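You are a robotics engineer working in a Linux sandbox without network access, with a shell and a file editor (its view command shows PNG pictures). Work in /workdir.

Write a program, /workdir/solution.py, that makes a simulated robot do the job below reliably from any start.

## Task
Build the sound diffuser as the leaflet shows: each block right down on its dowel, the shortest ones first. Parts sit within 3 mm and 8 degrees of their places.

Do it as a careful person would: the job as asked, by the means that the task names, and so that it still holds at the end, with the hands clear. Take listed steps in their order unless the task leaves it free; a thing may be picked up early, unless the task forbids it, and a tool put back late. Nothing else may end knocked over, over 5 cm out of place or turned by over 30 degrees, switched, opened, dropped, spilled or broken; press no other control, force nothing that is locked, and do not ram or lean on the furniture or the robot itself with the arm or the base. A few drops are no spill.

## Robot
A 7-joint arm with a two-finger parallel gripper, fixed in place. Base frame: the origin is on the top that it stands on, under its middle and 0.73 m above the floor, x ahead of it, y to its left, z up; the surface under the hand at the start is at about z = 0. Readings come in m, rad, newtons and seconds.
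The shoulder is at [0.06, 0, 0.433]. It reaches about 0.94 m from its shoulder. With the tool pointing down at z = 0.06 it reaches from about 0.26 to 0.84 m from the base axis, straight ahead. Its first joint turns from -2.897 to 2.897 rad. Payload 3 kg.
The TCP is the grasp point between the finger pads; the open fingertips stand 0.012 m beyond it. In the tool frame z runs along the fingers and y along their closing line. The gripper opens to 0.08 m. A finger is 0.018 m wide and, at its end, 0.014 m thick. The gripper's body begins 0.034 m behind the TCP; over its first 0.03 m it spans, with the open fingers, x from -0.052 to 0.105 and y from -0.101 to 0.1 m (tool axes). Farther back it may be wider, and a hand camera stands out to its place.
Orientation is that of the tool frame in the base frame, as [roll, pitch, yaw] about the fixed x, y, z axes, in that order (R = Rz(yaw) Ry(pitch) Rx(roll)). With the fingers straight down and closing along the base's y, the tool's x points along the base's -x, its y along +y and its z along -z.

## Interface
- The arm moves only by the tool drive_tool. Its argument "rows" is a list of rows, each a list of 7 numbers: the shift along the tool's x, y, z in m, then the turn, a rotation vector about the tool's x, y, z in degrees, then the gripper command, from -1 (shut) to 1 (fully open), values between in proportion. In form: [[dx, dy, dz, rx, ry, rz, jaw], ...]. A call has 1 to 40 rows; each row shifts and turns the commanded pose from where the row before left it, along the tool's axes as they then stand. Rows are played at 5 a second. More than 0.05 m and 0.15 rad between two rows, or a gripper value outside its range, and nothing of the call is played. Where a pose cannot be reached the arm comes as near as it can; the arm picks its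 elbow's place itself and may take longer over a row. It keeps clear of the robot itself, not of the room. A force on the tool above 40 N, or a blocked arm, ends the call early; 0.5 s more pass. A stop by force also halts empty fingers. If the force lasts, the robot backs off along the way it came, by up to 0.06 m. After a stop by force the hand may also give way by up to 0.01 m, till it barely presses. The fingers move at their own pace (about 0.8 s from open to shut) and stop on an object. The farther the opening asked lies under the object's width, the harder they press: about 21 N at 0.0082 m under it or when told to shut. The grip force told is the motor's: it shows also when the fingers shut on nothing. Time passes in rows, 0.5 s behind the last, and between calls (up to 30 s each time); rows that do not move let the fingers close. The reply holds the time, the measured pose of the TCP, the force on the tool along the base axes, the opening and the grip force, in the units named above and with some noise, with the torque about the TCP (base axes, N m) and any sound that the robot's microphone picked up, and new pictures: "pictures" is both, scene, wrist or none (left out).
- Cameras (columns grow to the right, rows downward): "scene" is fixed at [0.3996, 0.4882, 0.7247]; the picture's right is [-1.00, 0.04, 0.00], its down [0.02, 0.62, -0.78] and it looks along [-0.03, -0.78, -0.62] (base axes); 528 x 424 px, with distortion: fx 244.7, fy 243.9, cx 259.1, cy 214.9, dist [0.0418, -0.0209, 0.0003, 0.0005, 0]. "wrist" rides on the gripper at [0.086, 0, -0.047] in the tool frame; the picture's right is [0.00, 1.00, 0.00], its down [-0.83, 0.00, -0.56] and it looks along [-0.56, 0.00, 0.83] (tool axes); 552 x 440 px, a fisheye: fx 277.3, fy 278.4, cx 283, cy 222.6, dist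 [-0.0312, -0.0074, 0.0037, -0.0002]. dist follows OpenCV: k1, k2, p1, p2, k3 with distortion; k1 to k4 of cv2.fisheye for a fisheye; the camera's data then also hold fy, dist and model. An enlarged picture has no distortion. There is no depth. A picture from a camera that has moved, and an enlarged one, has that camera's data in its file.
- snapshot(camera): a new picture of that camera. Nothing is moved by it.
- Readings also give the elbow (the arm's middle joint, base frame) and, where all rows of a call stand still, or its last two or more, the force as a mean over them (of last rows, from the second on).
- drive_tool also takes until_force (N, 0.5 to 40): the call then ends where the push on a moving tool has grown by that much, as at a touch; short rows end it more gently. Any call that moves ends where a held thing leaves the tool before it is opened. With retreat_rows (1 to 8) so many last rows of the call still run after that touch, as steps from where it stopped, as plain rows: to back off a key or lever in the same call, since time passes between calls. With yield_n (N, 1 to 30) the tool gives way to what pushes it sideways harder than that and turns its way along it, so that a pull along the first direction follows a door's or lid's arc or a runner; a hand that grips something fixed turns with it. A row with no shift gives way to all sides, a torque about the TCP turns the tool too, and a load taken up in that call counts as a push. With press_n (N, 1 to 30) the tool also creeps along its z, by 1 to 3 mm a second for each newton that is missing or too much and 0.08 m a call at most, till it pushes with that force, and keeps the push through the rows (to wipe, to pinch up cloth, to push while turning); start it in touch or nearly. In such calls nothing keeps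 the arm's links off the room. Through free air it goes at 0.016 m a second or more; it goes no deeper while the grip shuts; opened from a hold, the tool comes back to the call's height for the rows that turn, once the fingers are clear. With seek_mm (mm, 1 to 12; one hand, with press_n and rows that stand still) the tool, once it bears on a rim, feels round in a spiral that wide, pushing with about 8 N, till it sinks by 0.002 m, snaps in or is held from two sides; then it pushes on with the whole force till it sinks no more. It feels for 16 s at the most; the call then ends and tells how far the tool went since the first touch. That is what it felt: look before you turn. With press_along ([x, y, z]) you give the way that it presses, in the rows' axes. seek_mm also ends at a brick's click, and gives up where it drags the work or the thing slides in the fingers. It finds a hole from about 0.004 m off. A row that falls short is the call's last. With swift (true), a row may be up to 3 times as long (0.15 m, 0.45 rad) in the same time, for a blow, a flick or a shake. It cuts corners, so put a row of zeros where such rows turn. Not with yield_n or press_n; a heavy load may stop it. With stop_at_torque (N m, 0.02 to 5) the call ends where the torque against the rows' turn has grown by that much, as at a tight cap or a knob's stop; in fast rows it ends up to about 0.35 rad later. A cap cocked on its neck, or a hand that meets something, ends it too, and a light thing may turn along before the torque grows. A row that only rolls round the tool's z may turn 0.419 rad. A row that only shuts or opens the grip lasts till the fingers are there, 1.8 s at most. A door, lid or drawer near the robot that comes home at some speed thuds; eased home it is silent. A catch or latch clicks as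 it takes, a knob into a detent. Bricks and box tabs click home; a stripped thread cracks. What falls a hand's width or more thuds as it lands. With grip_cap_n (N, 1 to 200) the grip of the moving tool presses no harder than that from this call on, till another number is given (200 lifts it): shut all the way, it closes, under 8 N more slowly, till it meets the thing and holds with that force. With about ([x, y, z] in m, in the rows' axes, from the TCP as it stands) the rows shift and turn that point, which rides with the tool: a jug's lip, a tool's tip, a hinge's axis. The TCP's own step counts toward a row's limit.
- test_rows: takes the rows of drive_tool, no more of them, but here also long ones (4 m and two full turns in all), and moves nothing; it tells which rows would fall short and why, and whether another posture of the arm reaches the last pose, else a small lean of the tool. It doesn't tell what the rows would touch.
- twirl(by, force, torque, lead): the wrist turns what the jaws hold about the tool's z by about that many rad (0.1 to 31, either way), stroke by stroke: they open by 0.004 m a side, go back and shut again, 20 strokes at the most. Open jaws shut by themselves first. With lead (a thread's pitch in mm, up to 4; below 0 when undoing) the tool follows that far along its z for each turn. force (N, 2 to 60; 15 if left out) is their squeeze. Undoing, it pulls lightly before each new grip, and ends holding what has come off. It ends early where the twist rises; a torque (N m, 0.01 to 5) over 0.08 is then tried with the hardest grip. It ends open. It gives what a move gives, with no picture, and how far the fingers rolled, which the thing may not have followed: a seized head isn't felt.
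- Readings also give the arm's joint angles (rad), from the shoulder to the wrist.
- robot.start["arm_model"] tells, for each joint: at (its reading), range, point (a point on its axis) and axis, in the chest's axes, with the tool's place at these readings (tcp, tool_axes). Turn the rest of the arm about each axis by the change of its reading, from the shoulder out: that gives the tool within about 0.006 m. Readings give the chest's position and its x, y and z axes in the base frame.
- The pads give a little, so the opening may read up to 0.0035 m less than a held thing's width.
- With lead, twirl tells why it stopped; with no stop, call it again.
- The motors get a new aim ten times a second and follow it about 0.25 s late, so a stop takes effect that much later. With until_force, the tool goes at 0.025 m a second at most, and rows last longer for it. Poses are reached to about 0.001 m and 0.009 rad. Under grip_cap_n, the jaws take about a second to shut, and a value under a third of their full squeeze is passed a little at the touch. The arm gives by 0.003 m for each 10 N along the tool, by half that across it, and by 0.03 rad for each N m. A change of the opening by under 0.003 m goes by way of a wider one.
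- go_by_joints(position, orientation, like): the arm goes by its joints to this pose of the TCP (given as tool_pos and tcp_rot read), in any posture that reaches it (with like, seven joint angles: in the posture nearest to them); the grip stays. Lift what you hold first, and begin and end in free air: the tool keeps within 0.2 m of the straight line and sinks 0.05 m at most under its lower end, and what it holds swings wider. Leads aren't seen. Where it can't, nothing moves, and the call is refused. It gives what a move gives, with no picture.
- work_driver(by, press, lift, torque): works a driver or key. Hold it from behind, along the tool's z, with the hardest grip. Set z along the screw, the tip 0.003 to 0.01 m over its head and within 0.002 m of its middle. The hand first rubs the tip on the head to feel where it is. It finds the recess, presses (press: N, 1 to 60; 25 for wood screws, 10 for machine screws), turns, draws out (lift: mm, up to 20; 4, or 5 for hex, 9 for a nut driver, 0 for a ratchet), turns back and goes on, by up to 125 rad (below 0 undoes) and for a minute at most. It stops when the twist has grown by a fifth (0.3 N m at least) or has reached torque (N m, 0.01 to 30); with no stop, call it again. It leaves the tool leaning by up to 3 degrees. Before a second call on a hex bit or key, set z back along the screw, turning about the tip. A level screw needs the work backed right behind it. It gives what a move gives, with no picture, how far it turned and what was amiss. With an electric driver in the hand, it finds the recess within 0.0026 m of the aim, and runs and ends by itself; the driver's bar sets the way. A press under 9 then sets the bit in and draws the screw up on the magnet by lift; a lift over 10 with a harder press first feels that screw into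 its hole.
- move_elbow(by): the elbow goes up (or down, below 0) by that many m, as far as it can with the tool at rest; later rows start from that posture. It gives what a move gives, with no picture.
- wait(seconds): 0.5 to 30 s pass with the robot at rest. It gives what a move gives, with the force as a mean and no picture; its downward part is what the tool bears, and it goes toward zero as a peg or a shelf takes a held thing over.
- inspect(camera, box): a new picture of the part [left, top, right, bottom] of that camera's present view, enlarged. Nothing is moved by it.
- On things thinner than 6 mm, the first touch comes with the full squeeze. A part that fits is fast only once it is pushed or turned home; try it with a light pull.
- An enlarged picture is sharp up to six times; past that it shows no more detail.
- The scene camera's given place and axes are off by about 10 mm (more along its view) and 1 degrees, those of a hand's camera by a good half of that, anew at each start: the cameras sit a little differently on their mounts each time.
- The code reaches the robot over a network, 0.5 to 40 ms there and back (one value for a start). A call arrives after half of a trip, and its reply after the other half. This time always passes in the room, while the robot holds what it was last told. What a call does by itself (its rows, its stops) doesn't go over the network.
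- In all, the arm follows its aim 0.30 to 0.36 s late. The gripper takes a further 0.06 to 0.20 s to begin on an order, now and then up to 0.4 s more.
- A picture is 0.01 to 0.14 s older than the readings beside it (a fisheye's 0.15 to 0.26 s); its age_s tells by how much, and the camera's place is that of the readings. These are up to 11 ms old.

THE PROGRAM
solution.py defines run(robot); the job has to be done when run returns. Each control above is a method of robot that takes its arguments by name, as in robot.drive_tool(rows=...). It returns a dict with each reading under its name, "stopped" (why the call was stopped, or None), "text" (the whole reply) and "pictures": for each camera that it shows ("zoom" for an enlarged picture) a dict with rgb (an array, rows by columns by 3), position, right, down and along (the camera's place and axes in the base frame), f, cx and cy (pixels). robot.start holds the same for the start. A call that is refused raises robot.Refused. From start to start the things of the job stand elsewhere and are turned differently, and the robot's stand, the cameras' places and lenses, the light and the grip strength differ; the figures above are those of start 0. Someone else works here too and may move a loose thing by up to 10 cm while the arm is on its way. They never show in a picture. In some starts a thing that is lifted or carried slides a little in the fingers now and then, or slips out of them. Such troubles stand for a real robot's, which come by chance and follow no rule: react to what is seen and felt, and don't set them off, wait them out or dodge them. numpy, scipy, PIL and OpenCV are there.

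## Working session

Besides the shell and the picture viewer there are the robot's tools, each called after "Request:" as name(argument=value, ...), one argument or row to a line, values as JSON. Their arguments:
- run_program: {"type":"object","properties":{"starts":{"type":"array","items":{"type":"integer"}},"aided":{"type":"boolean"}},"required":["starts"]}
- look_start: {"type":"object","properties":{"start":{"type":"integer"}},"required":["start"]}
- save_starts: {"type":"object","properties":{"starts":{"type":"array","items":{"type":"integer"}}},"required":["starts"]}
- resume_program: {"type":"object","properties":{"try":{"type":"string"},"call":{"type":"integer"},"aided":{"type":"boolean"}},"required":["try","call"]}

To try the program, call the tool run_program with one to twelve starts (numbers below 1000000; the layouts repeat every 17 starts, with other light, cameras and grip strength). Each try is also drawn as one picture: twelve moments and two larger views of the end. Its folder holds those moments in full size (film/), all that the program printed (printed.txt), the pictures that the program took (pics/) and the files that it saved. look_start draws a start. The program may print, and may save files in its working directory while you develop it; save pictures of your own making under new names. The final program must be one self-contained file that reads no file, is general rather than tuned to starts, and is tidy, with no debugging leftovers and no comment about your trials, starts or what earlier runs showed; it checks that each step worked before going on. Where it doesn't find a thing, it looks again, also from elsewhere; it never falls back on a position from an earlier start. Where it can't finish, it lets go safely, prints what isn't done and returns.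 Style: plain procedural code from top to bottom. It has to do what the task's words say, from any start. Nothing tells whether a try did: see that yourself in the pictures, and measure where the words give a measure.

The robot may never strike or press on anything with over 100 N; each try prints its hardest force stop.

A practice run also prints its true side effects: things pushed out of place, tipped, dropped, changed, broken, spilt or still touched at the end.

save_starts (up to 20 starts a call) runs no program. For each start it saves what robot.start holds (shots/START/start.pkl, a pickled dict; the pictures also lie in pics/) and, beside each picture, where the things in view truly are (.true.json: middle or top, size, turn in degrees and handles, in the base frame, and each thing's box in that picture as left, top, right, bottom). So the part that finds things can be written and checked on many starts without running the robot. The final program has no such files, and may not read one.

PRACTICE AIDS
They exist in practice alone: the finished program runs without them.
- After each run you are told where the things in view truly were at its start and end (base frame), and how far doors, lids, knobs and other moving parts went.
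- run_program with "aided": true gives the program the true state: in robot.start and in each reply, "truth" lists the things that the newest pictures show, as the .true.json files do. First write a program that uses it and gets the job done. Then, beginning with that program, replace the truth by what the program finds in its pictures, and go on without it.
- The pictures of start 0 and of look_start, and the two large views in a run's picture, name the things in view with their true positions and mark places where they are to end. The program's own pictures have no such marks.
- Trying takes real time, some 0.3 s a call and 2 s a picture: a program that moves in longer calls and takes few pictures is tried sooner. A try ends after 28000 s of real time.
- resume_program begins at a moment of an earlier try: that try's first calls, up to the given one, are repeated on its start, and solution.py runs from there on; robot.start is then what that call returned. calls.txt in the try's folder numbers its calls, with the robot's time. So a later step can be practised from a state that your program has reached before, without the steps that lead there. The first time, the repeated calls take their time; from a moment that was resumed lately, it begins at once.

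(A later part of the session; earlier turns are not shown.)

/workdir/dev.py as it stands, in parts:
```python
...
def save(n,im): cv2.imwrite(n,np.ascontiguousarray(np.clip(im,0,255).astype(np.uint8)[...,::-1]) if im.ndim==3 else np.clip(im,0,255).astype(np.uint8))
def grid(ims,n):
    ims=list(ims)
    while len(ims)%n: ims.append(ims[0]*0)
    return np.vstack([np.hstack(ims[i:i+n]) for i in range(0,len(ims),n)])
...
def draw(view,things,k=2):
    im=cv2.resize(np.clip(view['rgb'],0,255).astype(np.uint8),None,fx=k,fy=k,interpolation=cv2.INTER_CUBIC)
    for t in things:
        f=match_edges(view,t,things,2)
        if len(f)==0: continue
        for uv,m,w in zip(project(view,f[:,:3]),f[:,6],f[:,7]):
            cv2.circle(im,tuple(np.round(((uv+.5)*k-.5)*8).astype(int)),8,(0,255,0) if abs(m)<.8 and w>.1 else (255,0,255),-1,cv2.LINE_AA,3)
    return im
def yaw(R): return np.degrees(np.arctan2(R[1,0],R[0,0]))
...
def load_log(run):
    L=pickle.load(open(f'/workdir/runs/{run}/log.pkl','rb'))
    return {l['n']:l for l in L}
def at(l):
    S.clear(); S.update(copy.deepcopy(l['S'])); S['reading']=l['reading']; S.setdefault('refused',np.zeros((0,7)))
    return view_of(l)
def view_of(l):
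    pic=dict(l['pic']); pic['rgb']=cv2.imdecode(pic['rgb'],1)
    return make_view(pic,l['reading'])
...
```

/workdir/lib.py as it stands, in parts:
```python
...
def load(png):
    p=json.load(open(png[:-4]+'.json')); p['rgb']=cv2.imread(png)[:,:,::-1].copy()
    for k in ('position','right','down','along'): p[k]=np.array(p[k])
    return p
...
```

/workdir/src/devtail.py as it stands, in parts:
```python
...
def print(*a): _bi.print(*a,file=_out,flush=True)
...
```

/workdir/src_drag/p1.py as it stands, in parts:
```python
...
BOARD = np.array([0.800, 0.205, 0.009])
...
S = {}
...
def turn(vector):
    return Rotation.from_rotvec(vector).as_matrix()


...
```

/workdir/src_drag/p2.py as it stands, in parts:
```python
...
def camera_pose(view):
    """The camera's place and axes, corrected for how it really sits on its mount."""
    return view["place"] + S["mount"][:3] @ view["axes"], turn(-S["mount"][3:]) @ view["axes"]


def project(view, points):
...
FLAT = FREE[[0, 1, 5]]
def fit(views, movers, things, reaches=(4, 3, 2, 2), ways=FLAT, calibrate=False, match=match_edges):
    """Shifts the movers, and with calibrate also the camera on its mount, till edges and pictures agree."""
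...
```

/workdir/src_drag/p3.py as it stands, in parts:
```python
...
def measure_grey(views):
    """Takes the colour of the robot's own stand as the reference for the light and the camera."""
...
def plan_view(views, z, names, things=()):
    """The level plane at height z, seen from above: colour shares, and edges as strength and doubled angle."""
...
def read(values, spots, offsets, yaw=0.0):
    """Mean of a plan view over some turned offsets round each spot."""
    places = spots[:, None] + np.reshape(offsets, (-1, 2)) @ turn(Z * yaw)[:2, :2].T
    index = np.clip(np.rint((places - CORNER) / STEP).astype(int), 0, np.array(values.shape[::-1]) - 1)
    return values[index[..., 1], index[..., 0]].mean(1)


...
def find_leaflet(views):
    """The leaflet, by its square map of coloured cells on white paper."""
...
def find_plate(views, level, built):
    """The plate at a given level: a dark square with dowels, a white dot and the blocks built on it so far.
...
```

View /workdir/runs/030_start127/film.png

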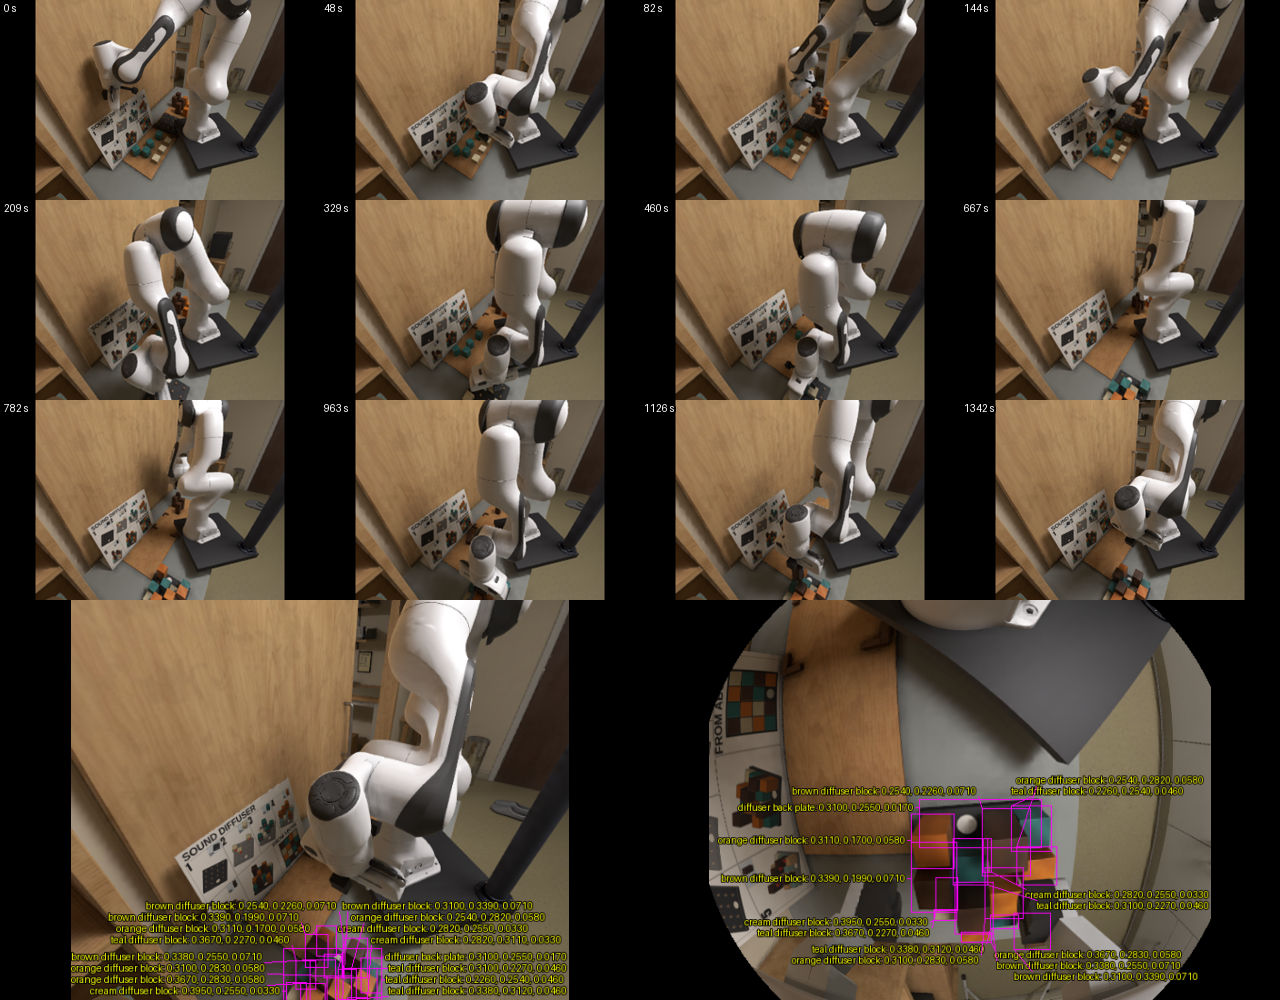

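```bash
cd /workdir && cat dev.py; head -8 runs/030_start127/dev.txt; grep -n -B12 -A6 "arm met" runs/030_start127/dev.txt | cut -c1-260
```

```text
import pickle,sys,time
src=''.join(open(f'/workdir/src/{n}.py').read() for n in PARTS)
exec(compile(src,'sol','exec'))
np.set_printoptions(precision=2,suppress=True,linewidth=200)
U_=np.array([1,1,0])/2**.5;N_=np.array([1,-1,0])/2**.5
def save(n,im): cv2.imwrite(n,np.ascontiguousarray(np.clip(im,0,255).astype(np.uint8)[...,::-1]) if im.ndim==3 else np.clip(im,0,255).astype(np.uint8))
def grid(ims,n):
    ims=list(ims)
    while len(ims)%n: ims.append(ims[0]*0)
    return np.vstack([np.hstack(ims[i:i+n]) for i in range(0,len(ims),n)])
STARTS=(1,2,3,4,7,8,10,13,15,22,23,26)
def survey_data(s):
    d=pickle.load(open(f'/workdir/runs/010_start{s}/survey.pkl','rb'))
    views=[make_view(x['pictures']['wrist'],x) for x in d[1:10]]
    tr={}
    for x in d:
        for t in x['truth']: tr[(t['name'],tuple(t['centre']))]=t
    return views,list(tr.values())
def from_truth(tr):
    out=[]
    for t in tr:
        if 'block' in t['name']: out.append(dict(kind=t['name'].split()[0],p=np.array([*t['centre'][:2],t['foot_top_z'][0]+t['size'][2]/2]),R=turn(Z*np.radians(t['yaw']))))
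    return out
def draw(view,things,k=2):
    im=cv2.resize(np.clip(view['rgb'],0,255).astype(np.uint8),None,fx=k,fy=k,interpolation=cv2.INTER_CUBIC)
    for t in things:
        f=match_edges(view,t,things,2)
        if len(f)==0: continue
        for uv,m,w in zip(project(view,f[:,:3]),f[:,6],f[:,7]):
            cv2.circle(im,tuple(np.round(((uv+.5)*k-.5)*8).astype(int)),8,(0,255,0) if abs(m)<.8 and w>.1 else (255,0,255),-1,cv2.LINE_AA,3)
    return im
def yaw(R): return np.degrees(np.arctan2(R[1,0],R[0,0]))
import copy
def load_log(run):
    L=pickle.load(open(f'/workdir/runs/{run}/log.pkl','rb'))
    return {l['n']:l for l in L}
def at(l):
    S.clear(); S.update(copy.deepcopy(l['S'])); S['reading']=l['reading']; S.setdefault('refused',np.zeros((0,7)))
    return view_of(l)
def view_of(l):
    pic=dict(l['pic']); pic['rgb']=cv2.imdecode(pic['rgb'],1)
    return make_view(pic,l['reading'])
def topmap(extra=(),k=700):
    im=np.full((int(1.5*k),int(1.3*k),3),255,np.uint8)
    f=lambda p:np.int32((np.stack([p[...,0]+0.45,0.75-p[...,1]],-1))*k)
    for s in desk_spots(): cv2.circle(im,tuple(f(s)),1,(150,220,150),-1)
    C=np.stack(np.meshgrid(*[[-1,1]]*3),-1).reshape(-1,3)
    for b in [*obstacles(),*extra]:
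        if b[4].max()<1: cv2.polylines(im,[cv2.convexHull(f(b[0]+(C*b[4])@b[1:4]))],True,(0,0,0),1)
    return im,f
Setback: the leaflet's map was not found.
Setback: the leaflet's map was not found.
Setback: the leaflet's map was not found.
Setback: the plate's dot is not where the leaflet has it.
#127 t=148 SURVEY 15 blocks; mount [ 2.2  10.83 15.48] [ 0.24  0.57 -0.16] min agrees 0.50
  plate [ 159.4  -184.54] -134.94 agrees 0.81 of 165 
  before grip  agrees 0.81
#138 t=183 SET DOWN [0.311, 0.252, 0.018]
164-  #622 drive_tool z=0.1167 w=0.0377 F=[0.0, 1.3, 0.5]: stopped in row 21: touch 
165-  offs 87:0.6/0.1 82:0.3/0.1 69:0.3/0.1 56:0.1/0.1 42:0.4/0.1 30:0.3/0.1 17:0.6/0.4 1:0.5/0.2
166-  lowered True above 0.7 entry 80 off [0.47 0.21]
167-  let go #622 t=962 bottom 18.7
168-  plate [310.17 254.37] -44.42 agrees 0.53 of 229 
169-#626 t=966 PICK  brown [0.05, -0.294, 0.062] head -138 lean -10 w 38/58 rise 0.05 cost 1.0 [-1.5  0.1 -0.   2.9  0.5  0.3 -2.8]
170-  before grip  agrees 0.62
171-  in hand [ 9.07  0.39 46.23] w 0.0376
172-#637 t=986 SEAT (2, 3)
173-  #646 go_by_joints z=0.2057 w=0.0254 F=[0.5, 0.0, 0.0]:  [('heard', 'thud')]
174-Setback: the brown part slipped out of the fingers.
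175-  #647 go_by_joints z=0.2121 w=0.0000 F=[0.0, -0.5, -0.9]: the held thing left the tool; the commanded pose is now the measured one 
176:Setback: the arm met something on its way.
177-  plate [309.77 254.74] -44.60 agrees 0.73 of 737 
178-  hole unseen [0.83 0.56 0.  ]
179-#656 t=1014 STOCK 15 [('brown', [0.299, 0.012, 0.028], 'up 0.00 agrees 0.64', '')]
180-  hole  [-0.83 -0.56 -0.  ]
181-#659 t=1023 PICK  brown [0.299, 0.012, 0.028] head -146 lean -20 w 38/50 rise 0.05 cost 7.6 [ 0.8  0.4 -0.5  2.9  2.5  0.5 -2.8]
182-  hole  [-0.83 -0.56 -0.  ]
```

```bash
cd /workdir && cat > t60.py <<'EOF'
PARTS=['p1','p2','p3','p4','p5','p6']
exec(open('dev.py').read())
L=load_log(sys.argv[1]); ns=sorted(L)
ims=[]
for k in range(5):
    grp=ns[7*k:7*k+7]
    at(L[grp[0]]); views=[view_of(L[n]) for n in grp]
    print(grp,'mount before',S['mount']*1000)
    measure_grey(views)
    plate,dot=find_plate(views,BOARD[2],{}); S['dot']=dot
    fit(views,[plate],[],(10,4),FLAT[:2],True,match_dot)
    fit(views,[plate],[],(4,3,2),FLAT,True)
    print('grey',S['grey'],'plate',plate['p'],dot,plate['agrees'],plate['seen'],'mount',S['mount']*1000)
    _rm=read_map; cand=[]
    def read_map(v,l):
        r=_rm(v,l); cand.append(l)
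        print('   cand',l['p'].round(3).tolist(),'%.0f'%yaw(l['R']),'%.2f of %d'%(l['agrees'],l['seen']),r[1],r[0] and ''.join(r[0].get(c,'.')[0] for c in np.ndindex(4,4))); return r
    try: find_leaflet(views)
    except Trouble as t: print(t)
    read_map=_rm
    if k in(0,3):
        best=sorted(views,key=lambda v:np.linalg.norm(project(v,cand[0]['p'])-v['middle']))[:2]
        ims+=[draw(v,[cand[0]],1.5) for v in best]
save('o.png',grid(ims,2))
EOF
python t60.py 030_start127
```

```text
[5, 8, 11, 14, 17, 20, 23] mount before [0. 0. 0. 0. 0. 0.]
grey [0.04 0.04 3.93] plate [ 0.16 -0.17  0.03] (0, 1) 0.20320306534670468 1137 mount [  5.9    0.13   3.06   4.   -13.46   0.64]
   cand [0.319, -0.172, 0.062] 47 0.27 of 651 None None
   cand [0.319, -0.182, 0.062] 71 0.16 of 627 None None
   cand [0.333, -0.178, 0.062] 37 0.16 of 616 None None
   cand [0.337, -0.195, 0.062] 12 0.17 of 512 None None
   cand [-0.042, -0.49, 0.062] 14 0.17 of 310 None None
the leaflet's map was not found
[27, 30, 33, 36, 39, 42, 45] mount before [  5.9    0.13   3.06   4.   -13.46   0.64]
grey [0.03 0.03 3.97] plate [ 0.16 -0.17  0.03] (0, 1) 0.20993724899902538 1081 mount [-0.69 -4.68  4.71 -1.56  5.44  0.82]
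   cand [0.313, -0.163, 0.062] 54 0.17 of 657 None None
   cand [0.324, -0.177, 0.062] 60 0.20 of 660 None None
   cand [-0.045, -0.486, 0.062] 10 0.16 of 329 None None
   cand [0.336, -0.197, 0.062] 12 0.22 of 560 None None
   cand [-0.024, -0.462, 0.062] 16 0.19 of 368 None None
the leaflet's map was not found
[49, 52, 55, 58, 61, 64, 67] mount before [-0.69 -4.68  4.71 -1.56  5.44  0.82]
grey [0.05 0.03 3.85] plate [ 0.16 -0.17  0.03] (0, 1) 0.2365224407913116 1118 mount [  6.5   -2.59   6.98   4.64 -18.33  -0.41]
   cand [0.31, -0.16, 0.062] 51 0.19 of 642 None None
   cand [0.324, -0.178, 0.062] 60 0.20 of 654 None None
   cand [0.335, -0.179, 0.062] 36 0.14 of 629 None None
   cand [0.339, -0.2, 0.062] 8 0.17 of 532 None None
   cand [0.308, -0.177, 0.062] 63 0.19 of 666 None None
the leaflet's map was not found
[71, 74, 77, 80, 83, 86, 89] mount before [  6.5   -2.59   6.98   4.64 -18.33  -0.41]
grey [0.02 0.04 3.99] plate [ 0.15 -0.17  0.03] (0, 1) 0.24502282811030815 1061 mount [-1.67 -6.21 11.78  0.16  7.99  0.82]
   cand [0.311, -0.158, 0.062] 54 0.21 of 582 None None
   cand [0.322, -0.176, 0.062] 59 0.19 of 573 None None
   cand [-0.024, -0.463, 0.062] 17 0.21 of 251 None None
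   cand [0.335, -0.193, 0.062] 16 0.19 of 497 None None
   cand [0.337, -0.162, 0.062] -135 0.33 of 557 (3, 0) cbtocobtcctb.bcc
[93, 96, 99, 102, 105, 108, 111] mount before [-1.67 -6.21 11.78  0.16  7.99  0.82]
grey [0.03 0.04 4.02] plate [ 0.16 -0.18  0.03] (0, 1) 0.577939543704682 1177 mount [ 2.32 10.04 15.92  3.7   5.3   2.24]
   cand [0.342, -0.178, 0.062] -136 0.50 of 592 (3, 2) btoccobtoctbtb.o
```

View /workdir/o.png

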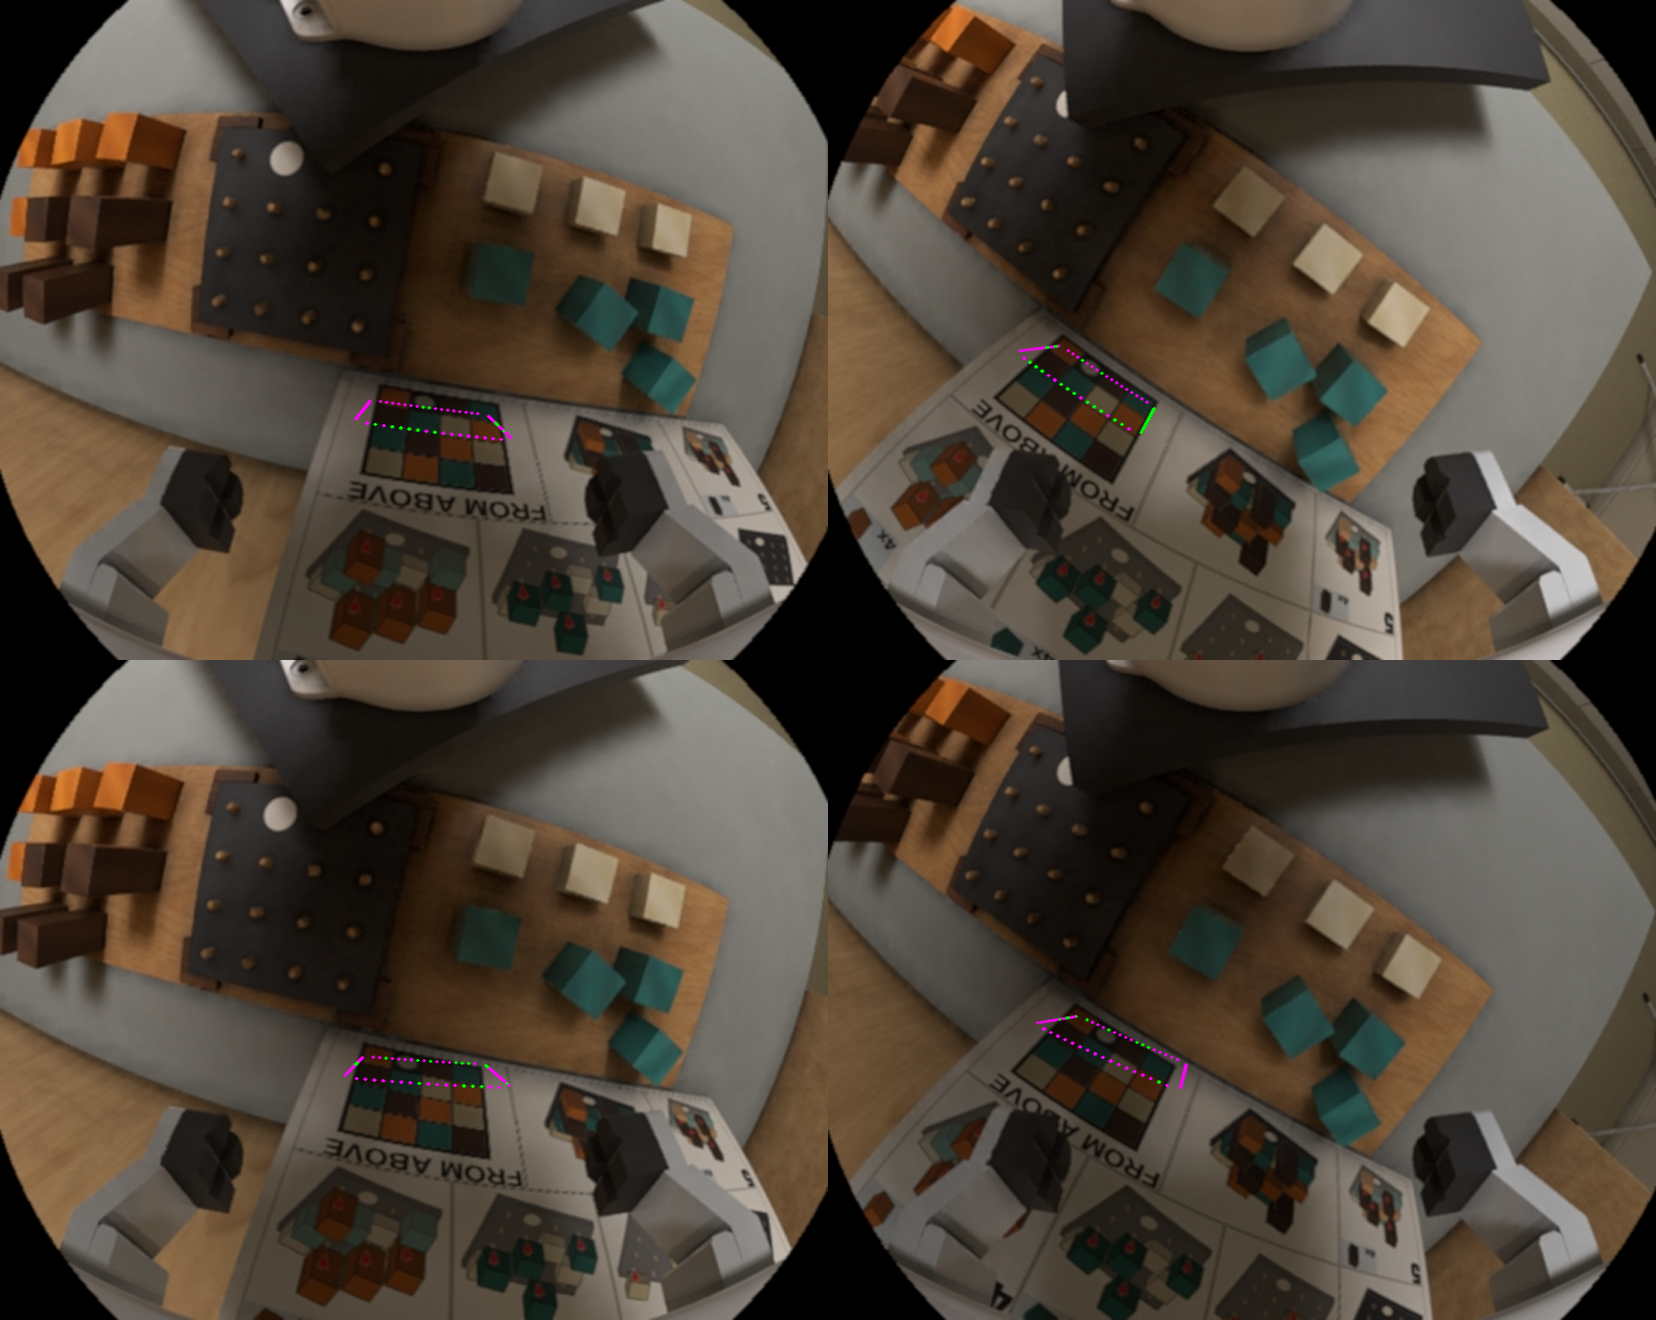

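```bash
cd /workdir && for d in runs/0*/; do [ -f $d/dev.txt ] && grep -h "t=[0-9]* mount" $d/dev.txt | head -1 | sed "s|^|$(basename $d) |"; done | awk '{k=$1; sub(/^[0-9]*_/,"",k); a[k]=$0} END{for(k in a) print a[k]}' | sort | cut -c1-100; ls runs/*/log.pkl | wc -l; nproc
```

```text
020_start2 #70 t=121 mount [ 3.1  -1.6   3.14] [-0.5   0.14 -0.15]
020_start3 #73 t=123 mount [ 1.61  2.04 13.92] [ 0.13  0.52 -0.39]
020_start4 #74 t=124 mount [  0.82  -3.67 -11.03] [-0.23  0.56 -0.13]
021_start0 #82 t=130 mount [0.53 2.27 1.57] [-0.18  0.36 -0.03]
021_start1 #84 t=134 mount [ 0.65 -0.8  -0.8 ] [-0.81  0.07  0.61]
021_start10 #84 t=129 mount [ 1.41 -3.39 -2.09] [-0.24  0.5  -0.34]
021_start5 #83 t=129 mount [-4.01  0.94  1.76] [-0.04 -0.04  0.1 ]
021_start6 #83 t=132 mount [ 1.5   3.03 -8.67] [ 0.12 -0.18  0.25]
021_start7 #102 t=167 mount [ 2.16 -2.9   0.93] [-0.03 -0.84  0.31]
021_start8 #83 t=138 mount [ 0.8  -1.76 -4.36] [-0.39  0.42 -0.63]
021_start9 #80 t=130 mount [  5.44   3.68 -10.39] [-0.56  0.53  0.17]
022_start11 #83 t=133 mount [-3.02 -1.    4.94] [-0.27  0.24 -0.56]
022_start12 #82 t=128 mount [ 2.27 -5.51  8.29] [-0.13 -0.41  0.49]
022_start14 #79 t=129 mount [-1.57  6.47  2.04] [-0.37 -0.31 -0.41]
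022_start16 #80 t=125 mount [ 1.05 -2.63 -8.11] [-0.11 -0.24 -0.13]
022_start19 #82 t=130 mount [5.34 5.3  4.27] [-0.56  0.29  0.49]
022_start20 #105 t=182 mount [ 5.7  -1.53  8.07] [-0.38  0.95  0.09]
022_start21 #80 t=131 mount [-0.08 -0.41  5.82] [-0.07 -0.29 -0.38]
022_start24 #84 t=139 mount [ 0.49  2.93 -6.93] [ 0.08  0.51 -0.14]
022_start25 #82 t=127 mount [ 3.75 -5.4   6.5 ] [-0.03 -0.37 -0.33]
022_start30 #81 t=130 mount [-3.25 -3.88  1.75] [-0.08  0.21  0.23]
024_start102 #84 t=133 mount [-3.79 -0.79 -0.73] [-0.19  0.11 -0.19]
024_start106 #78 t=124 mount [ -5.17   3.93 -11.2 ] [-0.48 -0.02  0.46]
027_start113 #84 t=135 mount [-4.86  0.86  2.52] [-0.16 -0.12 -0.25]
027_start114 #79 t=128 mount [-1.1  -9.43 -7.38] [ 0.12  0.33 -0.03]
027_start115 #85 t=138 mount [ 0.37 -2.12 -6.28] [-0.04  0.17 -0.27]
027_start116 #79 t=131 mount [-0.23 -7.74  5.16] [-0.68  0.23  0.34]
027_start117 #78 t=125 mount [ 2.44 -3.51 -6.06] [ 0.13 -0.2   0.46]
027_start118 #78 t=132 mount [-3.25 -5.97  2.23] [-0.72  0.49 -0.51]
027_start119 #86 t=136 mount [1.84 1.59 2.07] [-0.17 -0.26  0.04]
027_start120 #81 t=128 mount [ 0.58 -0.3  -3.05] [ 0.14  0.19 -0.19]
027_start121 #80 t=132 mount [ 1.08  1.74 -0.87] [-0.13 -0.13  0.19]
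027_start122 #81 t=130 mount [-6.6  -8.46 -8.9 ] [ 0.3   0.28 -0.09]
027_start123 #89 t=143 mount [-7.56  2.68 13.52] [-0.44  0.22 -0.27]
028_start112 #82 t=129 mount [ 6.84 -2.89 -3.27] [-0.19  0.1   0.4 ]
030_start124 #81 t=131 mount [ 2.4   0.81 -5.84] [-0.26 -0.53  0.1 ]
030_start125 #81 t=132 mount [ 0.13 -0.94  6.  ] [-0.07  0.18 -0.01]
030_start126 #80 t=132 mount [ 2.54  0.46 13.81] [ 0.02 -0.13  0.35]
030_start127 #169 t=223 mount [ 1.92 10.76 15.16] [ 0.16  0.64 -0.25]
030_start128 #79 t=134 mount [-4.78  0.42  6.02] [ 0.18 -0.5   0.21]
030_start129 #79 t=134 mount [-4.16  0.39  7.33] [ 0.06  0.07 -0.08]
030_start130 #80 t=133 mount [-1.82  0.42  3.04] [-0.81  0.25  0.28]
030_start131 #85 t=138 mount [-0.88  0.81 -3.32] [-0.66 -0.11  0.51]
030_start132 #97 t=165 mount [-2.64 -6.14 -2.92] [-0.74  0.29 -0.13]
030_start133 #78 t=129 mount [ 0.11 -1.41  2.99] [-0.12  0.14 -0.33]
030_start134 #81 t=133 mount [-2.68 -4.3  -6.43] [-0.12  0.02 -0.53]
030_start135 #103 t=177 mount [4.92 1.67 4.67] [ 0.27 -0.02 -0.54]
61
2
```

```bash
cd /workdir && cat > t61.py <<'EOF'
PARTS=['p1','p2','p3','p4','p5','p6']
exec(open('dev.py').read())
import glob,os
data={}
for f in sorted(glob.glob('runs/0[23]*/log.pkl')):
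    run=f.split('/')[1]
    L=load_log(run); ns=sorted(L)
    if len(ns)<30 or ns[0]>6: continue
    cal=[n for n in ns if L[n]['S'].get('calibrated')]
    if not cal or 'camera' not in L[ns[0]]['S']: continue
    data[run.split('start')[1]]=dict(first=[L[n] for n in ns[:7]],mount=L[cal[0]]['S']['mount'],pattern=L[cal[0]]['S']['pattern'],run=run)
pickle.dump(data,open('sweeps.pkl','wb')); print(len(data))
print(set(''.join(d['pattern'].get(c,'.')[0] for c in np.ndindex(4,4)) for d in data.values()))
EOF
python t61.py
cat > t62.py <<'EOF'
PARTS=['p1','p2','p3','p4','p5','p6']
exec(open('dev.py').read())
data=pickle.load(open('sweeps.pkl','rb'))
def setup(d,err):
    at(d['first'][0]); views=[view_of(l) for l in d['first']]
    for v in views:
        S['mount']=d['mount']; eye,axes=camera_pose(v)
        v['axes']=turn(err[3:])@axes; v['place']=eye-err[:3]@v['axes']
    S['mount']=np.zeros(6)
    return views
SIG=np.array([.0035,.0035,.007,.006,.006,.006])
def A(views,plate):
    fit(views,[plate],[],(10,4),FLAT[:2],True,match_dot); fit(views,[plate],[],(4,3,2),FLAT,True)
def B(views,plate):
    fit(views,[plate],[],(10,4),FLAT[:2],True,match_dot); fit(views,[plate],[],(12,9,6,4,3,2),FLAT,True)
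def B2(views,plate):
    fit(views,[plate],[],(10,4),FLAT[:2],True,match_dot); fit(views,[plate],[],(8,8,6,6,4,3,2),FLAT,True)
if __name__=='__main__':
  rnd=np.random.default_rng(1)
  res={}
  for s,d in list(data.items())[::2]:
    for rep in range(2):
        err=rnd.normal(0,1,6)*SIG*2
        views=setup(d,err); measure_grey(views)
        plate0,dot=find_plate(views,BOARD[2],{}); S['dot']=dot
        out=[]
        for f in (A,B,B2):
            S['mount']=np.zeros(6); plate=dict(plate0); f(views,plate)
            e=np.linalg.norm((S['mount']-err)[:3])*1000; out.append('%s %.2f %4.1f'%(f.__name__,plate['agrees'],e)); res.setdefault(f.__name__,[]).append(e<4)
        print(s,(err[:3]*1000).round(0),dot,plate0['p'][:2].round(3).tolist(),*out,sep=' | ')
  print({k:np.mean(v) for k,v in res.items()})
EOF
time python t62.py
```

```text
47
{'btoccobtoctbtb.o'}
0 | [2. 6. 5.] | (0, 1) | [0.154, -0.17] | A 0.27  8.6 | B 0.63  1.9 | B2 0.63  1.8
0 | [-4.  4.  5.] | (0, 1) | [0.158, -0.182] | A 0.62  2.9 | B 0.62  2.9 | B2 0.62  2.9
3 | [-5. -1. -7.] | (0, 1) | [0.166, -0.186] | A 0.60  1.7 | B 0.60  1.6 | B2 0.61  1.6
3 | [-5. -2.  0.] | (0, 1) | [0.162, -0.186] | A 0.60  3.7 | B 0.60  3.7 | B2 0.60  3.7
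7 | [-19. -13.  -2.] | (0, 1) | [0.178, -0.186] | A 0.63  2.7 | B 0.63  2.7 | B2 0.63  2.8
7 | [15. -8. -5.] | (0, 1) | [0.162, -0.21] | A 0.64  2.9 | B 0.64  2.9 | B2 0.64  2.9
1 | [ -4. -12.   2.] | (0, 1) | [0.17, -0.19] | A 0.65  2.2 | B 0.65  2.2 | B2 0.65  2.2
1 | [-1. -7. -1.] | (0, 1) | [0.162, -0.19] | A 0.66  1.9 | B 0.65  1.9 | B2 0.65  1.9
5 | [4. 6. 4.] | (0, 1) | [0.15, -0.178] | A 0.69  2.0 | B 0.69  1.9 | B2 0.69  1.9
5 | [ 6. -8. 13.] | (0, 1) | [0.162, -0.19] | A 0.69  2.6 | B 0.69  2.6 | B2 0.69  2.6
9 | [  0.   2. -14.] | (0, 1) | [0.158, -0.178] | A 0.60  2.1 | B 0.60  2.1 | B2 0.60  2.1
9 | [  2.   5. -23.] | (0, 1) | [0.158, -0.186] | A 0.32 17.5 | B 0.60  1.4 | B2 0.60  1.4
12 | [-6.  5.  4.] | (0, 1) | [0.166, -0.182] | A 0.64  1.2 | B 0.64  1.2 | B2 0.64  1.2
12 | [-1. -3. 11.] | (0, 1) | [0.162, -0.182] | A 0.64  1.7 | B 0.64  1.7 | B2 0.64  1.7
16 | [ 6.  5. -9.] | (0, 1) | [0.15, -0.182] | A 0.64  1.0 | B 0.64  1.0 | B2 0.64  1.0
16 | [ 6.  2. -1.] | (0, 1) | [0.15, -0.186] | A 0.65  5.1 | B 0.64  5.1 | B2 0.64  5.1
20 | [ -1.   0. -20.] | (0, 1) | [0.162, -0.186] | A 0.37 12.3 | B 0.58  3.5 | B2 0.58  3.5
20 | [-1.  5. 17.] | (0, 1) | [0.158, -0.178] | A 0.58  1.1 | B 0.59  1.1 | B2 0.59  1.1
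24 | [ 12.  -1. -10.] | (0, 1) | [0.158, -0.194] | A 0.65  2.9 | B 0.65  2.8 | B2 0.65  2.9
24 | [  0.   0. -10.] | (0, 1) | [0.162, -0.186] | A 0.65  3.9 | B 0.65  3.9 | B2 0.65  3.9
30 | [ 11. -11. -35.] | (0, 1) | [0.146, -0.214] | A 0.32 20.5 | B 0.62  4.5 | B2 0.62  4.5
30 | [ -9.   4. -12.] | (0, 1) | [0.166, -0.174] | A 0.62  3.0 | B 0.62  3.1 | B2 0.62  3.1
106 | [-3.  2. -2.] | (0, 1) | [0.158, -0.178] | A 0.65  1.9 | B 0.65  2.0 | B2 0.65  1.9
106 | [  0.  -8. -15.] | (0, 1) | [0.158, -0.202] | A 0.65  1.5 | B 0.65  1.6 | B2 0.65  1.6
113 | [ 4. -3. -3.] | (0, 1) | [0.158, -0.19] | A 0.64  0.9 | B 0.64  0.9 | B2 0.64  0.9
113 | [  6.  -4. -15.] | (0, 1) | [0.158, -0.19] | A 0.64  4.5 | B 0.64  4.5 | B2 0.63  4.5
115 | [ -8.   1. -30.] | (0, 0) | [0.174, -0.174] | A 0.26 19.6 | B 0.40  2.9 | B2 0.40  2.9
115 | [-4.  2. 10.] | (0, 1) | [0.158, -0.186] | A 0.62  1.9 | B 0.62  1.9 | B2 0.62  1.9
117 | [-4. -1. -1.] | (0, 1) | [0.162, -0.182] | A 0.65  1.8 | B 0.65  1.8 | B2 0.65  1.8
117 | [-12.   6.  -8.] | (0, 1) | [0.162, -0.174] | A 0.65  3.8 | B 0.65  3.9 | B2 0.65  3.9
119 | [  3.   1. -13.] | (0, 1) | [0.15, -0.198] | A 0.60  3.0 | B 0.60  3.0 | B2 0.60  3.0
119 | [ -5.   1. -22.] | (0, 1) | [0.162, -0.186] | A 0.45  8.7 | B 0.61  3.1 | B2 0.61  3.1
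121 | [  7. -19.   1.] | (0, 1) | [0.162, -0.202] | A 0.65  5.4 | B 0.66  5.4 | B2 0.66  5.4
121 | [ 4. -7. 26.] | (0, 1) | [0.166, -0.198] | A 0.36 13.1 | B 0.64  2.4 | B2 0.65  2.5
123 | [ -5.  -0. -18.] | (0, 1) | [0.162, -0.194] | A 0.75  2.5 | B 0.75  2.5 | B2 0.75  2.5
123 | [ 4. -5. -3.] | (0, 1) | [0.158, -0.186] | A 0.75  1.8 | B 0.75  1.7 | B2 0.75  1.7
125 | [-3. -1. -5.] | (0, 1) | [0.162, -0.182] | A 0.63  3.9 | B 0.63  3.9 | B2 0.63  4.0
125 | [-2. -1. -9.] | (0, 1) | [0.166, -0.182] | A 0.63  3.9 | B 0.63  3.9 | B2 0.63  3.9
127 | [-8. -5.  5.] | (0, 1) | [0.17, -0.182] | A 0.59  2.4 | B 0.59  2.3 | B2 0.59  2.3
127 | [  3.   2. -20.] | (0, 1) | [0.158, -0.19] | A 0.55  2.0 | B 0.58  1.9 | B2 0.58  1.9
129 | [ 1. -1.  3.] | (0, 1) | [0.15, -0.182] | A 0.67  3.2 | B 0.66  3.2 | B2 0.67  3.2
129 | [-11.   4.  -5.] | (0, 1) | [0.166, -0.174] | A 0.66  2.1 | B 0.66  2.1 | B2 0.66  2.1
131 | [ 2. -5. 10.] | (0, 1) | [0.162, -0.186] | A 0.62  1.9 | B 0.62  1.9 | B2 0.62  1.9
131 | [  3.  -2. -12.] | (0, 1) | [0.166, -0.19] | A 0.63  1.9 | B 0.62  1.9 | B2 0.62  1.9
133 | [  0. -10.   0.] | (0, 1) | [0.158, -0.194] | A 0.60  2.9 | B 0.60  2.8 | B2 0.60  2.8
133 | [ -4.   2. -34.] | (0, 0) | [0.186, -0.174] | A 0.24 22.1 | B 0.39  0.8 | B2 0.39  0.8
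135 | [  6.  -0. -25.] | (0, 1) | [0.15, -0.194] | A 0.40 10.8 | B 0.69  1.3 | B2 0.69  1.3
135 | [ -2.   3. -13.] | (0, 1) | [0.162, -0.178] | A 0.69  0.7 | B 0.69  0.7 | B2 0.69  0.7
{'A': np.float64(0.75), 'B': np.float64(0.9166666666666666), 'B2': np.float64(0.9166666666666666)}
real	1m9.883s
user	1m11.494s
sys	0m1.877s
```

```bash
cd /workdir && cat > t63.py <<'EOF'
__name__='x'
exec(open('t62.py').read())
rnd=np.random.default_rng(int(sys.argv[1]))
_rm=read_map
def read_map(v,l):
    r=_rm(v,l); cand.append((l['agrees'],r[0] and ''.join(r[0].get(c,'.')[0] for c in np.ndindex(4,4)))); return (None,None)
ok=0
for s,d in list(data.items())[int(sys.argv[1])%2::2]:
        err=rnd.normal(0,1,6)*SIG*2.5
        views=setup(d,err); out=[]
        for k in range(2):
            measure_grey(views)
            plate,S['dot']=find_plate(views,BOARD[2],{}); B2(views,plate)
            out.append('%s %.2f %4.1f'%(S['dot'],plate['agrees'],np.linalg.norm((S['mount']-err)[:3])*1000))
        cand=[]
        try: find_leaflet(views)
        except Trouble: pass
        print(s,(err[:3]*1000).round(0),*out,' '.join('%.2f%s'%(a,'' if p is None else '+' if p=='btoccobtoctbtb.o' else 'WRONG') for a,p in cand),sep=' | ')
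EOF
(python t63.py 0 > a0.txt &  python t63.py 1 > a1.txt; wait); cat a0.txt a1.txt
```

```text
0 | [ 1. -1. 11.] | (0, 1) 0.62  2.4 | (0, 1) 0.62  2.4 | 0.60+ 0.22 0.16 0.32 0.21
3 | [ 11.   8. -12.] | (0, 1) 0.60  2.0 | (0, 1) 0.60  2.0 | 0.49+ 0.21 0.16 0.18 0.22
7 | [-20.  -2. -22.] | (0, 1) 0.63  2.4 | (0, 1) 0.63  2.4 | 0.62+ 0.21 0.28 0.19 0.25
1 | [ 4.  9. -2.] | (0, 1) 0.65  1.6 | (0, 1) 0.65  1.6 | 0.60+ 0.22 0.30 0.20 0.23
5 | [  8.   1. -13.] | (0, 1) 0.69  3.0 | (0, 1) 0.69  3.0 | 0.19 0.15 0.64+ 0.23 0.18
9 | [-9. -2. -3.] | (0, 1) 0.60  4.2 | (0, 1) 0.60  4.2 | 0.64+ 0.19 0.19 0.33 0.22
12 | [-6. -1. 14.] | (0, 1) 0.63  5.4 | (0, 1) 0.64  5.4 | 0.65+ 0.17 0.18 0.35 0.16
16 | [12.  7.  5.] | (0, 1) 0.64  2.7 | (0, 1) 0.64  2.6 | 0.21 0.68+ 0.17 0.23 0.37
20 | [16. 12.  6.] | (0, 1) 0.58  1.5 | (0, 1) 0.58  1.5 | 0.57+ 0.19 0.36 0.17 0.20
24 | [-11.   3.   8.] | (0, 1) 0.65  2.7 | (0, 1) 0.65  2.7 | 0.60+ 0.22 0.17 0.19 0.22
30 | [ -4. -10.  30.] | (0, 1) 0.62  2.9 | (0, 1) 0.62  2.8 | 0.64+ 0.18 0.18 0.36 0.22
2 | [3. 7. 6.] | (0, 1) 0.62  2.8 | (0, 1) 0.62  2.7 | 0.66+ 0.18 0.22 0.27 0.20
4 | [-5.  5.  6.] | (0, 1) 0.59  1.9 | (0, 1) 0.59  1.9 | 0.64+ 0.20 0.15 0.21 0.42
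8 | [-6. -1. -8.] | (0, 1) 0.68  3.0 | (0, 1) 0.68  3.0 | 0.64+ 0.21 0.18 0.33 0.24
10 | [-7. -2.  0.] | (0, 1) 0.59  4.5 | (0, 1) 0.59  4.5 | 0.61+ 0.19 0.34 0.16 0.61+
6 | [-24. -17.  -3.] | (0, 1) 0.64  5.1 | (0, 1) 0.64  5.1 | 0.59+ 0.22 0.21 0.26 0.25
11 | [ 19. -10.  -7.] | (0, 1) 0.66  1.2 | (0, 1) 0.66  1.2 | 0.58+ 0.21 0.27 0.16 0.23
14 | [ -4. -14.   3.] | (0, 1) 0.66  3.4 | (0, 1) 0.66  3.4 | 0.57+ 0.23 0.20 0.20 0.18
19 | [-1. -8. -2.] | (0, 1) 0.60  2.4 | (0, 1) 0.60  2.4 | 0.48+ 0.19 0.31 0.50+ 0.19
21 | [5. 8. 6.] | (0, 1) 0.64  1.8 | (0, 1) 0.64  1.8 | 0.22 0.59+ 0.17 0.20 0.16
25 | [ 8. -9. 16.] | (0, 1) 0.59  2.8 | (0, 1) 0.59  2.8 | 0.57+ 0.19 0.18 0.31 0.22
102 | [  0.   2. -17.] | (0, 1) 0.63  2.4 | (0, 1) 0.63  2.4 | 0.59+ 0.18 0.20 0.34 0.59+
112 | [  2.   7. -29.] | (0, 1) 0.61  1.4 | (0, 1) 0.61  1.3 | 0.60+ 0.20 0.17 0.21 0.20
114 | [-7.  7.  4.] | (0, 1) 0.63  1.2 | (0, 1) 0.63  1.2 | 0.64+ 0.22 0.18 0.24 0.38
116 | [-1. -4. 14.] | (0, 1) 0.56  2.2 | (0, 1) 0.57  2.2 | 0.57+ 0.18 0.16 0.34 0.22
118 | [  8.   6. -11.] | (0, 1) 0.56  0.9 | (0, 1) 0.56  0.9 | 0.56+ 0.20 0.14 0.19 0.21
120 | [ 8.  2. -2.] | (0, 1) 0.62  5.8 | (0, 1) 0.62  5.8 | 0.66+ 0.19 0.17 0.16 0.20
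122 | [ -1.   0. -25.] | (0, 1) 0.64  3.6 | (0, 1) 0.64  3.6 | 0.61+ 0.18 0.17 0.23 0.35
124 | [-1.  6. 21.] | (0, 1) 0.56  2.8 | (0, 1) 0.56  2.8 | 0.60+ 0.19 0.16 0.24 0.32
126 | [ 15.  -1. -12.] | (0, 1) 0.63  1.6 | (0, 1) 0.64  1.6 | 0.20 0.58+ 0.19 0.27 0.56+
128 | [  0.   0. -13.] | (0, 1) 0.59  2.9 | (0, 1) 0.59  2.9 | 0.52+ 0.20 0.18 0.31 0.20
130 | [ 13. -13. -43.] | (1, 0) 0.20 17.5 | (0, 1) 0.62  5.2 | 0.59+ 0.23 0.20 0.24 0.20
132 | [-11.   5. -15.] | (0, 1) 0.64  4.5 | (0, 1) 0.64  4.4 | 0.62+ 0.23 0.16 0.20 0.36
134 | [-4.  2. -3.] | (0, 1) 0.65  1.6 | (0, 1) 0.65  1.6 | 0.66+ 0.18 0.16 0.31 0.66+Traceback (most recent call last):
  File "/workdir/t63.py", line 13, in <module>
    plate,S['dot']=find_plate(views,BOARD[2],{}); B2(views,plate)
                   ~~~~~~~~~~^^^^^^^^^^^^^^^^^^^
  File "sol", line 567, in find_plate
x.Trouble: the plate was not found
```

```bash
cd /workdir && cat > t64.py <<'EOF'
__name__='x'
exec(open('t62.py').read())
rnd=np.random.default_rng(0)
for s,d in list(data.items())[0::2]:
    err=rnd.normal(0,1,6)*SIG*2.5
    if s=='106': print(err*1000); e106=err
for s,d in data.items():
    out=[]
    for err in (np.zeros(6),d['mount'],e106):
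        views=setup(d,err); measure_grey(views)
        plan=plan_view(views,0.027,['pale','dark'])
        b=cv2.blur(plan['dark'],(80,80))
        out.append('%s %.2f'%(S['grey'],read(b,np.array([[0.159,-0.185]]),[0,0])[0]))
    print(s,*out,sep=' | ')
EOF
python t64.py
```

```text
[ 13.86  11.55  11.08 -33.05   0.78  10.26]
0 | [0.04 0.02 4.11] 0.68 | [0.04 0.02 4.06] 0.67 | [0.24 0.02 3.59] 0.37
2 | [-0.08 -0.02  4.33] 0.70 | [-0.08 -0.02  4.32] 0.70 | [ 0.09 -0.02  3.71] 0.37
3 | [0.01 0.02 4.31] 0.68 | [0.02 0.02 4.31] 0.69 | [0.21 0.03 3.71] 0.33
4 | [ 0.02 -0.    4.07] 0.66 | [ 0.01 -0.    4.07] 0.65 | [0.22 0.   3.56] 0.35
7 | [-0.01  0.02  4.09] 0.68 | [-0.01  0.02  4.11] 0.69 | [0.23 0.02 3.49] 0.30
8 | [-0.04  0.03  4.34] 0.69 | [-0.04  0.03  4.34] 0.68 | [0.14 0.04 3.83] 0.42
1 | [-0.03  0.    4.34] 0.70 | [-0.03 -0.    4.35] 0.69 | [0.16 0.01 3.72] 0.35
10 | [-0.02  0.01  4.19] 0.68 | [-0.02  0.01  4.18] 0.69 | [0.17 0.02 3.56] 0.33
5 | [0.01 0.02 4.33] 0.67 | [0.   0.02 4.33] 0.67 | [0.22 0.02 3.74] 0.35
6 | [0.01 0.   4.23] 0.70 | [0.   0.   4.23] 0.68 | [0.24 0.01 3.63] 0.32
9 | [-0.07 -0.01  3.98] 0.68 | [-0.07 -0.    3.93] 0.64 | [ 0.12 -0.    3.44] 0.36
11 | [-0.09  0.01  4.31] 0.70 | [-0.09  0.01  4.3 ] 0.70 | [0.09 0.01 3.66] 0.36
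12 | [0.06 0.04 4.21] 0.66 | [0.06 0.04 4.2 ] 0.68 | [0.28 0.05 3.69] 0.34
14 | [ 0.04 -0.    4.22] 0.69 | [0.04 0.   4.19] 0.66 | [0.25 0.01 3.6 ] 0.33
16 | [-0.   -0.01  4.35] 0.69 | [-0.   -0.01  4.36] 0.68 | [ 0.2  -0.01  3.79] 0.37
19 | [-0.06  0.02  4.16] 0.68 | [-0.05  0.02  4.02] 0.64 | [0.16 0.03 3.56] 0.35
20 | [-0.02 -0.02  4.05] 0.69 | [-0.02 -0.02  4.03] 0.68 | [ 0.15 -0.02  3.46] 0.37
21 | [0.05 0.03 3.98] 0.68 | [0.04 0.03 3.98] 0.68 | [0.23 0.04 3.42] 0.37
24 | [-0.03  0.01  4.27] 0.70 | [-0.03  0.01  4.26] 0.68 | [0.15 0.01 3.72] 0.38
25 | [0.12 0.06 4.18] 0.67 | [0.12 0.06 4.18] 0.67 | [0.35 0.08 3.54] 0.30
30 | [-0.03 -0.01  4.16] 0.68 | [-0.04 -0.02  4.17] 0.68 | [ 0.16 -0.01  3.65] 0.37
102 | [0.02 0.01 3.99] 0.68 | [0.02 0.01 3.99] 0.67 | [0.23 0.02 3.4 ] 0.33
106 | [0.08 0.04 4.38] 0.69 | [0.08 0.04 4.38] 0.65 | [0.32 0.04 3.74] 0.30
112 | [0.01 0.04 4.16] 0.68 | [0.01 0.04 4.11] 0.66 | [0.2  0.05 3.64] 0.38
113 | [ 0.03 -0.    4.12] 0.68 | [0.03 0.   4.13] 0.68 | [0.21 0.01 3.49] 0.35
114 | [0.01 0.01 4.2 ] 0.68 | [0.01 0.01 4.21] 0.67 | [0.2  0.02 3.71] 0.38
115 | [0.02 0.02 4.15] 0.67 | [0.02 0.02 4.15] 0.67 | [0.2  0.03 3.66] 0.38
116 | [0.   0.01 4.06] 0.66 | [0.   0.01 4.07] 0.68 | [0.18 0.01 3.52] 0.35
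117 | [-0.02  0.03  4.13] 0.67 | [-0.02  0.03  4.12] 0.67 | [0.2  0.04 3.63] 0.35
118 | [-0.02 -0.01  4.12] 0.68 | [-0.02 -0.    4.12] 0.68 | [0.14 0.   3.68] 0.43
119 | [0.07 0.04 4.29] 0.68 | [0.07 0.04 4.29] 0.67 | [0.29 0.05 3.73] 0.35
120 | [-0.01  0.01  4.29] 0.69 | [-0.01  0.01  4.28] 0.69 | [0.17 0.02 3.76] 0.39
121 | [0.01 0.03 4.3 ] 0.69 | [0.01 0.03 4.3 ] 0.68 | [0.23 0.04 3.75] 0.33
122 | [-0.02  0.    4.06] 0.67 | [-0.02 -0.    4.08] 0.66 | [0.15 0.01 3.59] 0.39
123 | [-0.02 -0.01  4.51] 0.68 | [-0.   -0.01  4.43] 0.65 | [ 0.17 -0.    3.93] 0.35
124 | [-0.08  0.01  4.06] 0.68 | [-0.08  0.01  4.06] 0.66 | [0.15 0.02 3.47] 0.32
125 | [-0.01 -0.03  4.17] 0.69 | [-0.01 -0.03  4.15] 0.70 | [ 0.18 -0.03  3.63] 0.37
126 | [-0.02 -0.    4.23] 0.68 | [-0.02 -0.    4.23] 0.69 | [0.19 0.   3.71] 0.34
127 | [0.01 0.03 4.18] 0.69 | [0.04 0.04 3.93] 0.62 | [0.23 0.04 3.53] 0.33
128 | [0.08 0.03 4.33] 0.68 | [0.08 0.03 4.36] 0.68 | [0.3  0.03 3.72] 0.32
129 | [-0.03  0.01  4.37] 0.70 | [-0.03  0.01  4.38] 0.70 | [0.16 0.02 3.83] 0.37
130 | [0.04 0.04 4.09] 0.66 | [0.04 0.04 4.1 ] 0.66 | [0.26 0.05 3.54] 0.32
131 | [-0.04 -0.01  4.11] 0.68 | [-0.04 -0.01  4.1 ] 0.67 | [ 0.18 -0.    3.56] 0.34
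132 | [0.03 0.03 4.32] 0.67 | [0.03 0.03 4.33] 0.67 | [0.21 0.04 3.71] 0.38
133 | [-0.04 -0.    4.22] 0.69 | [-0.04 -0.01  4.22] 0.69 | [0.16 0.   3.68] 0.36
134 | [-0.04 -0.    4.26] 0.69 | [-0.04 -0.    4.25] 0.67 | [ 0.13 -0.    3.68] 0.40
135 | [-0.06  0.    4.33] 0.69 | [-0.06  0.    4.33] 0.70 | [0.14 0.01 3.77] 0.36
```

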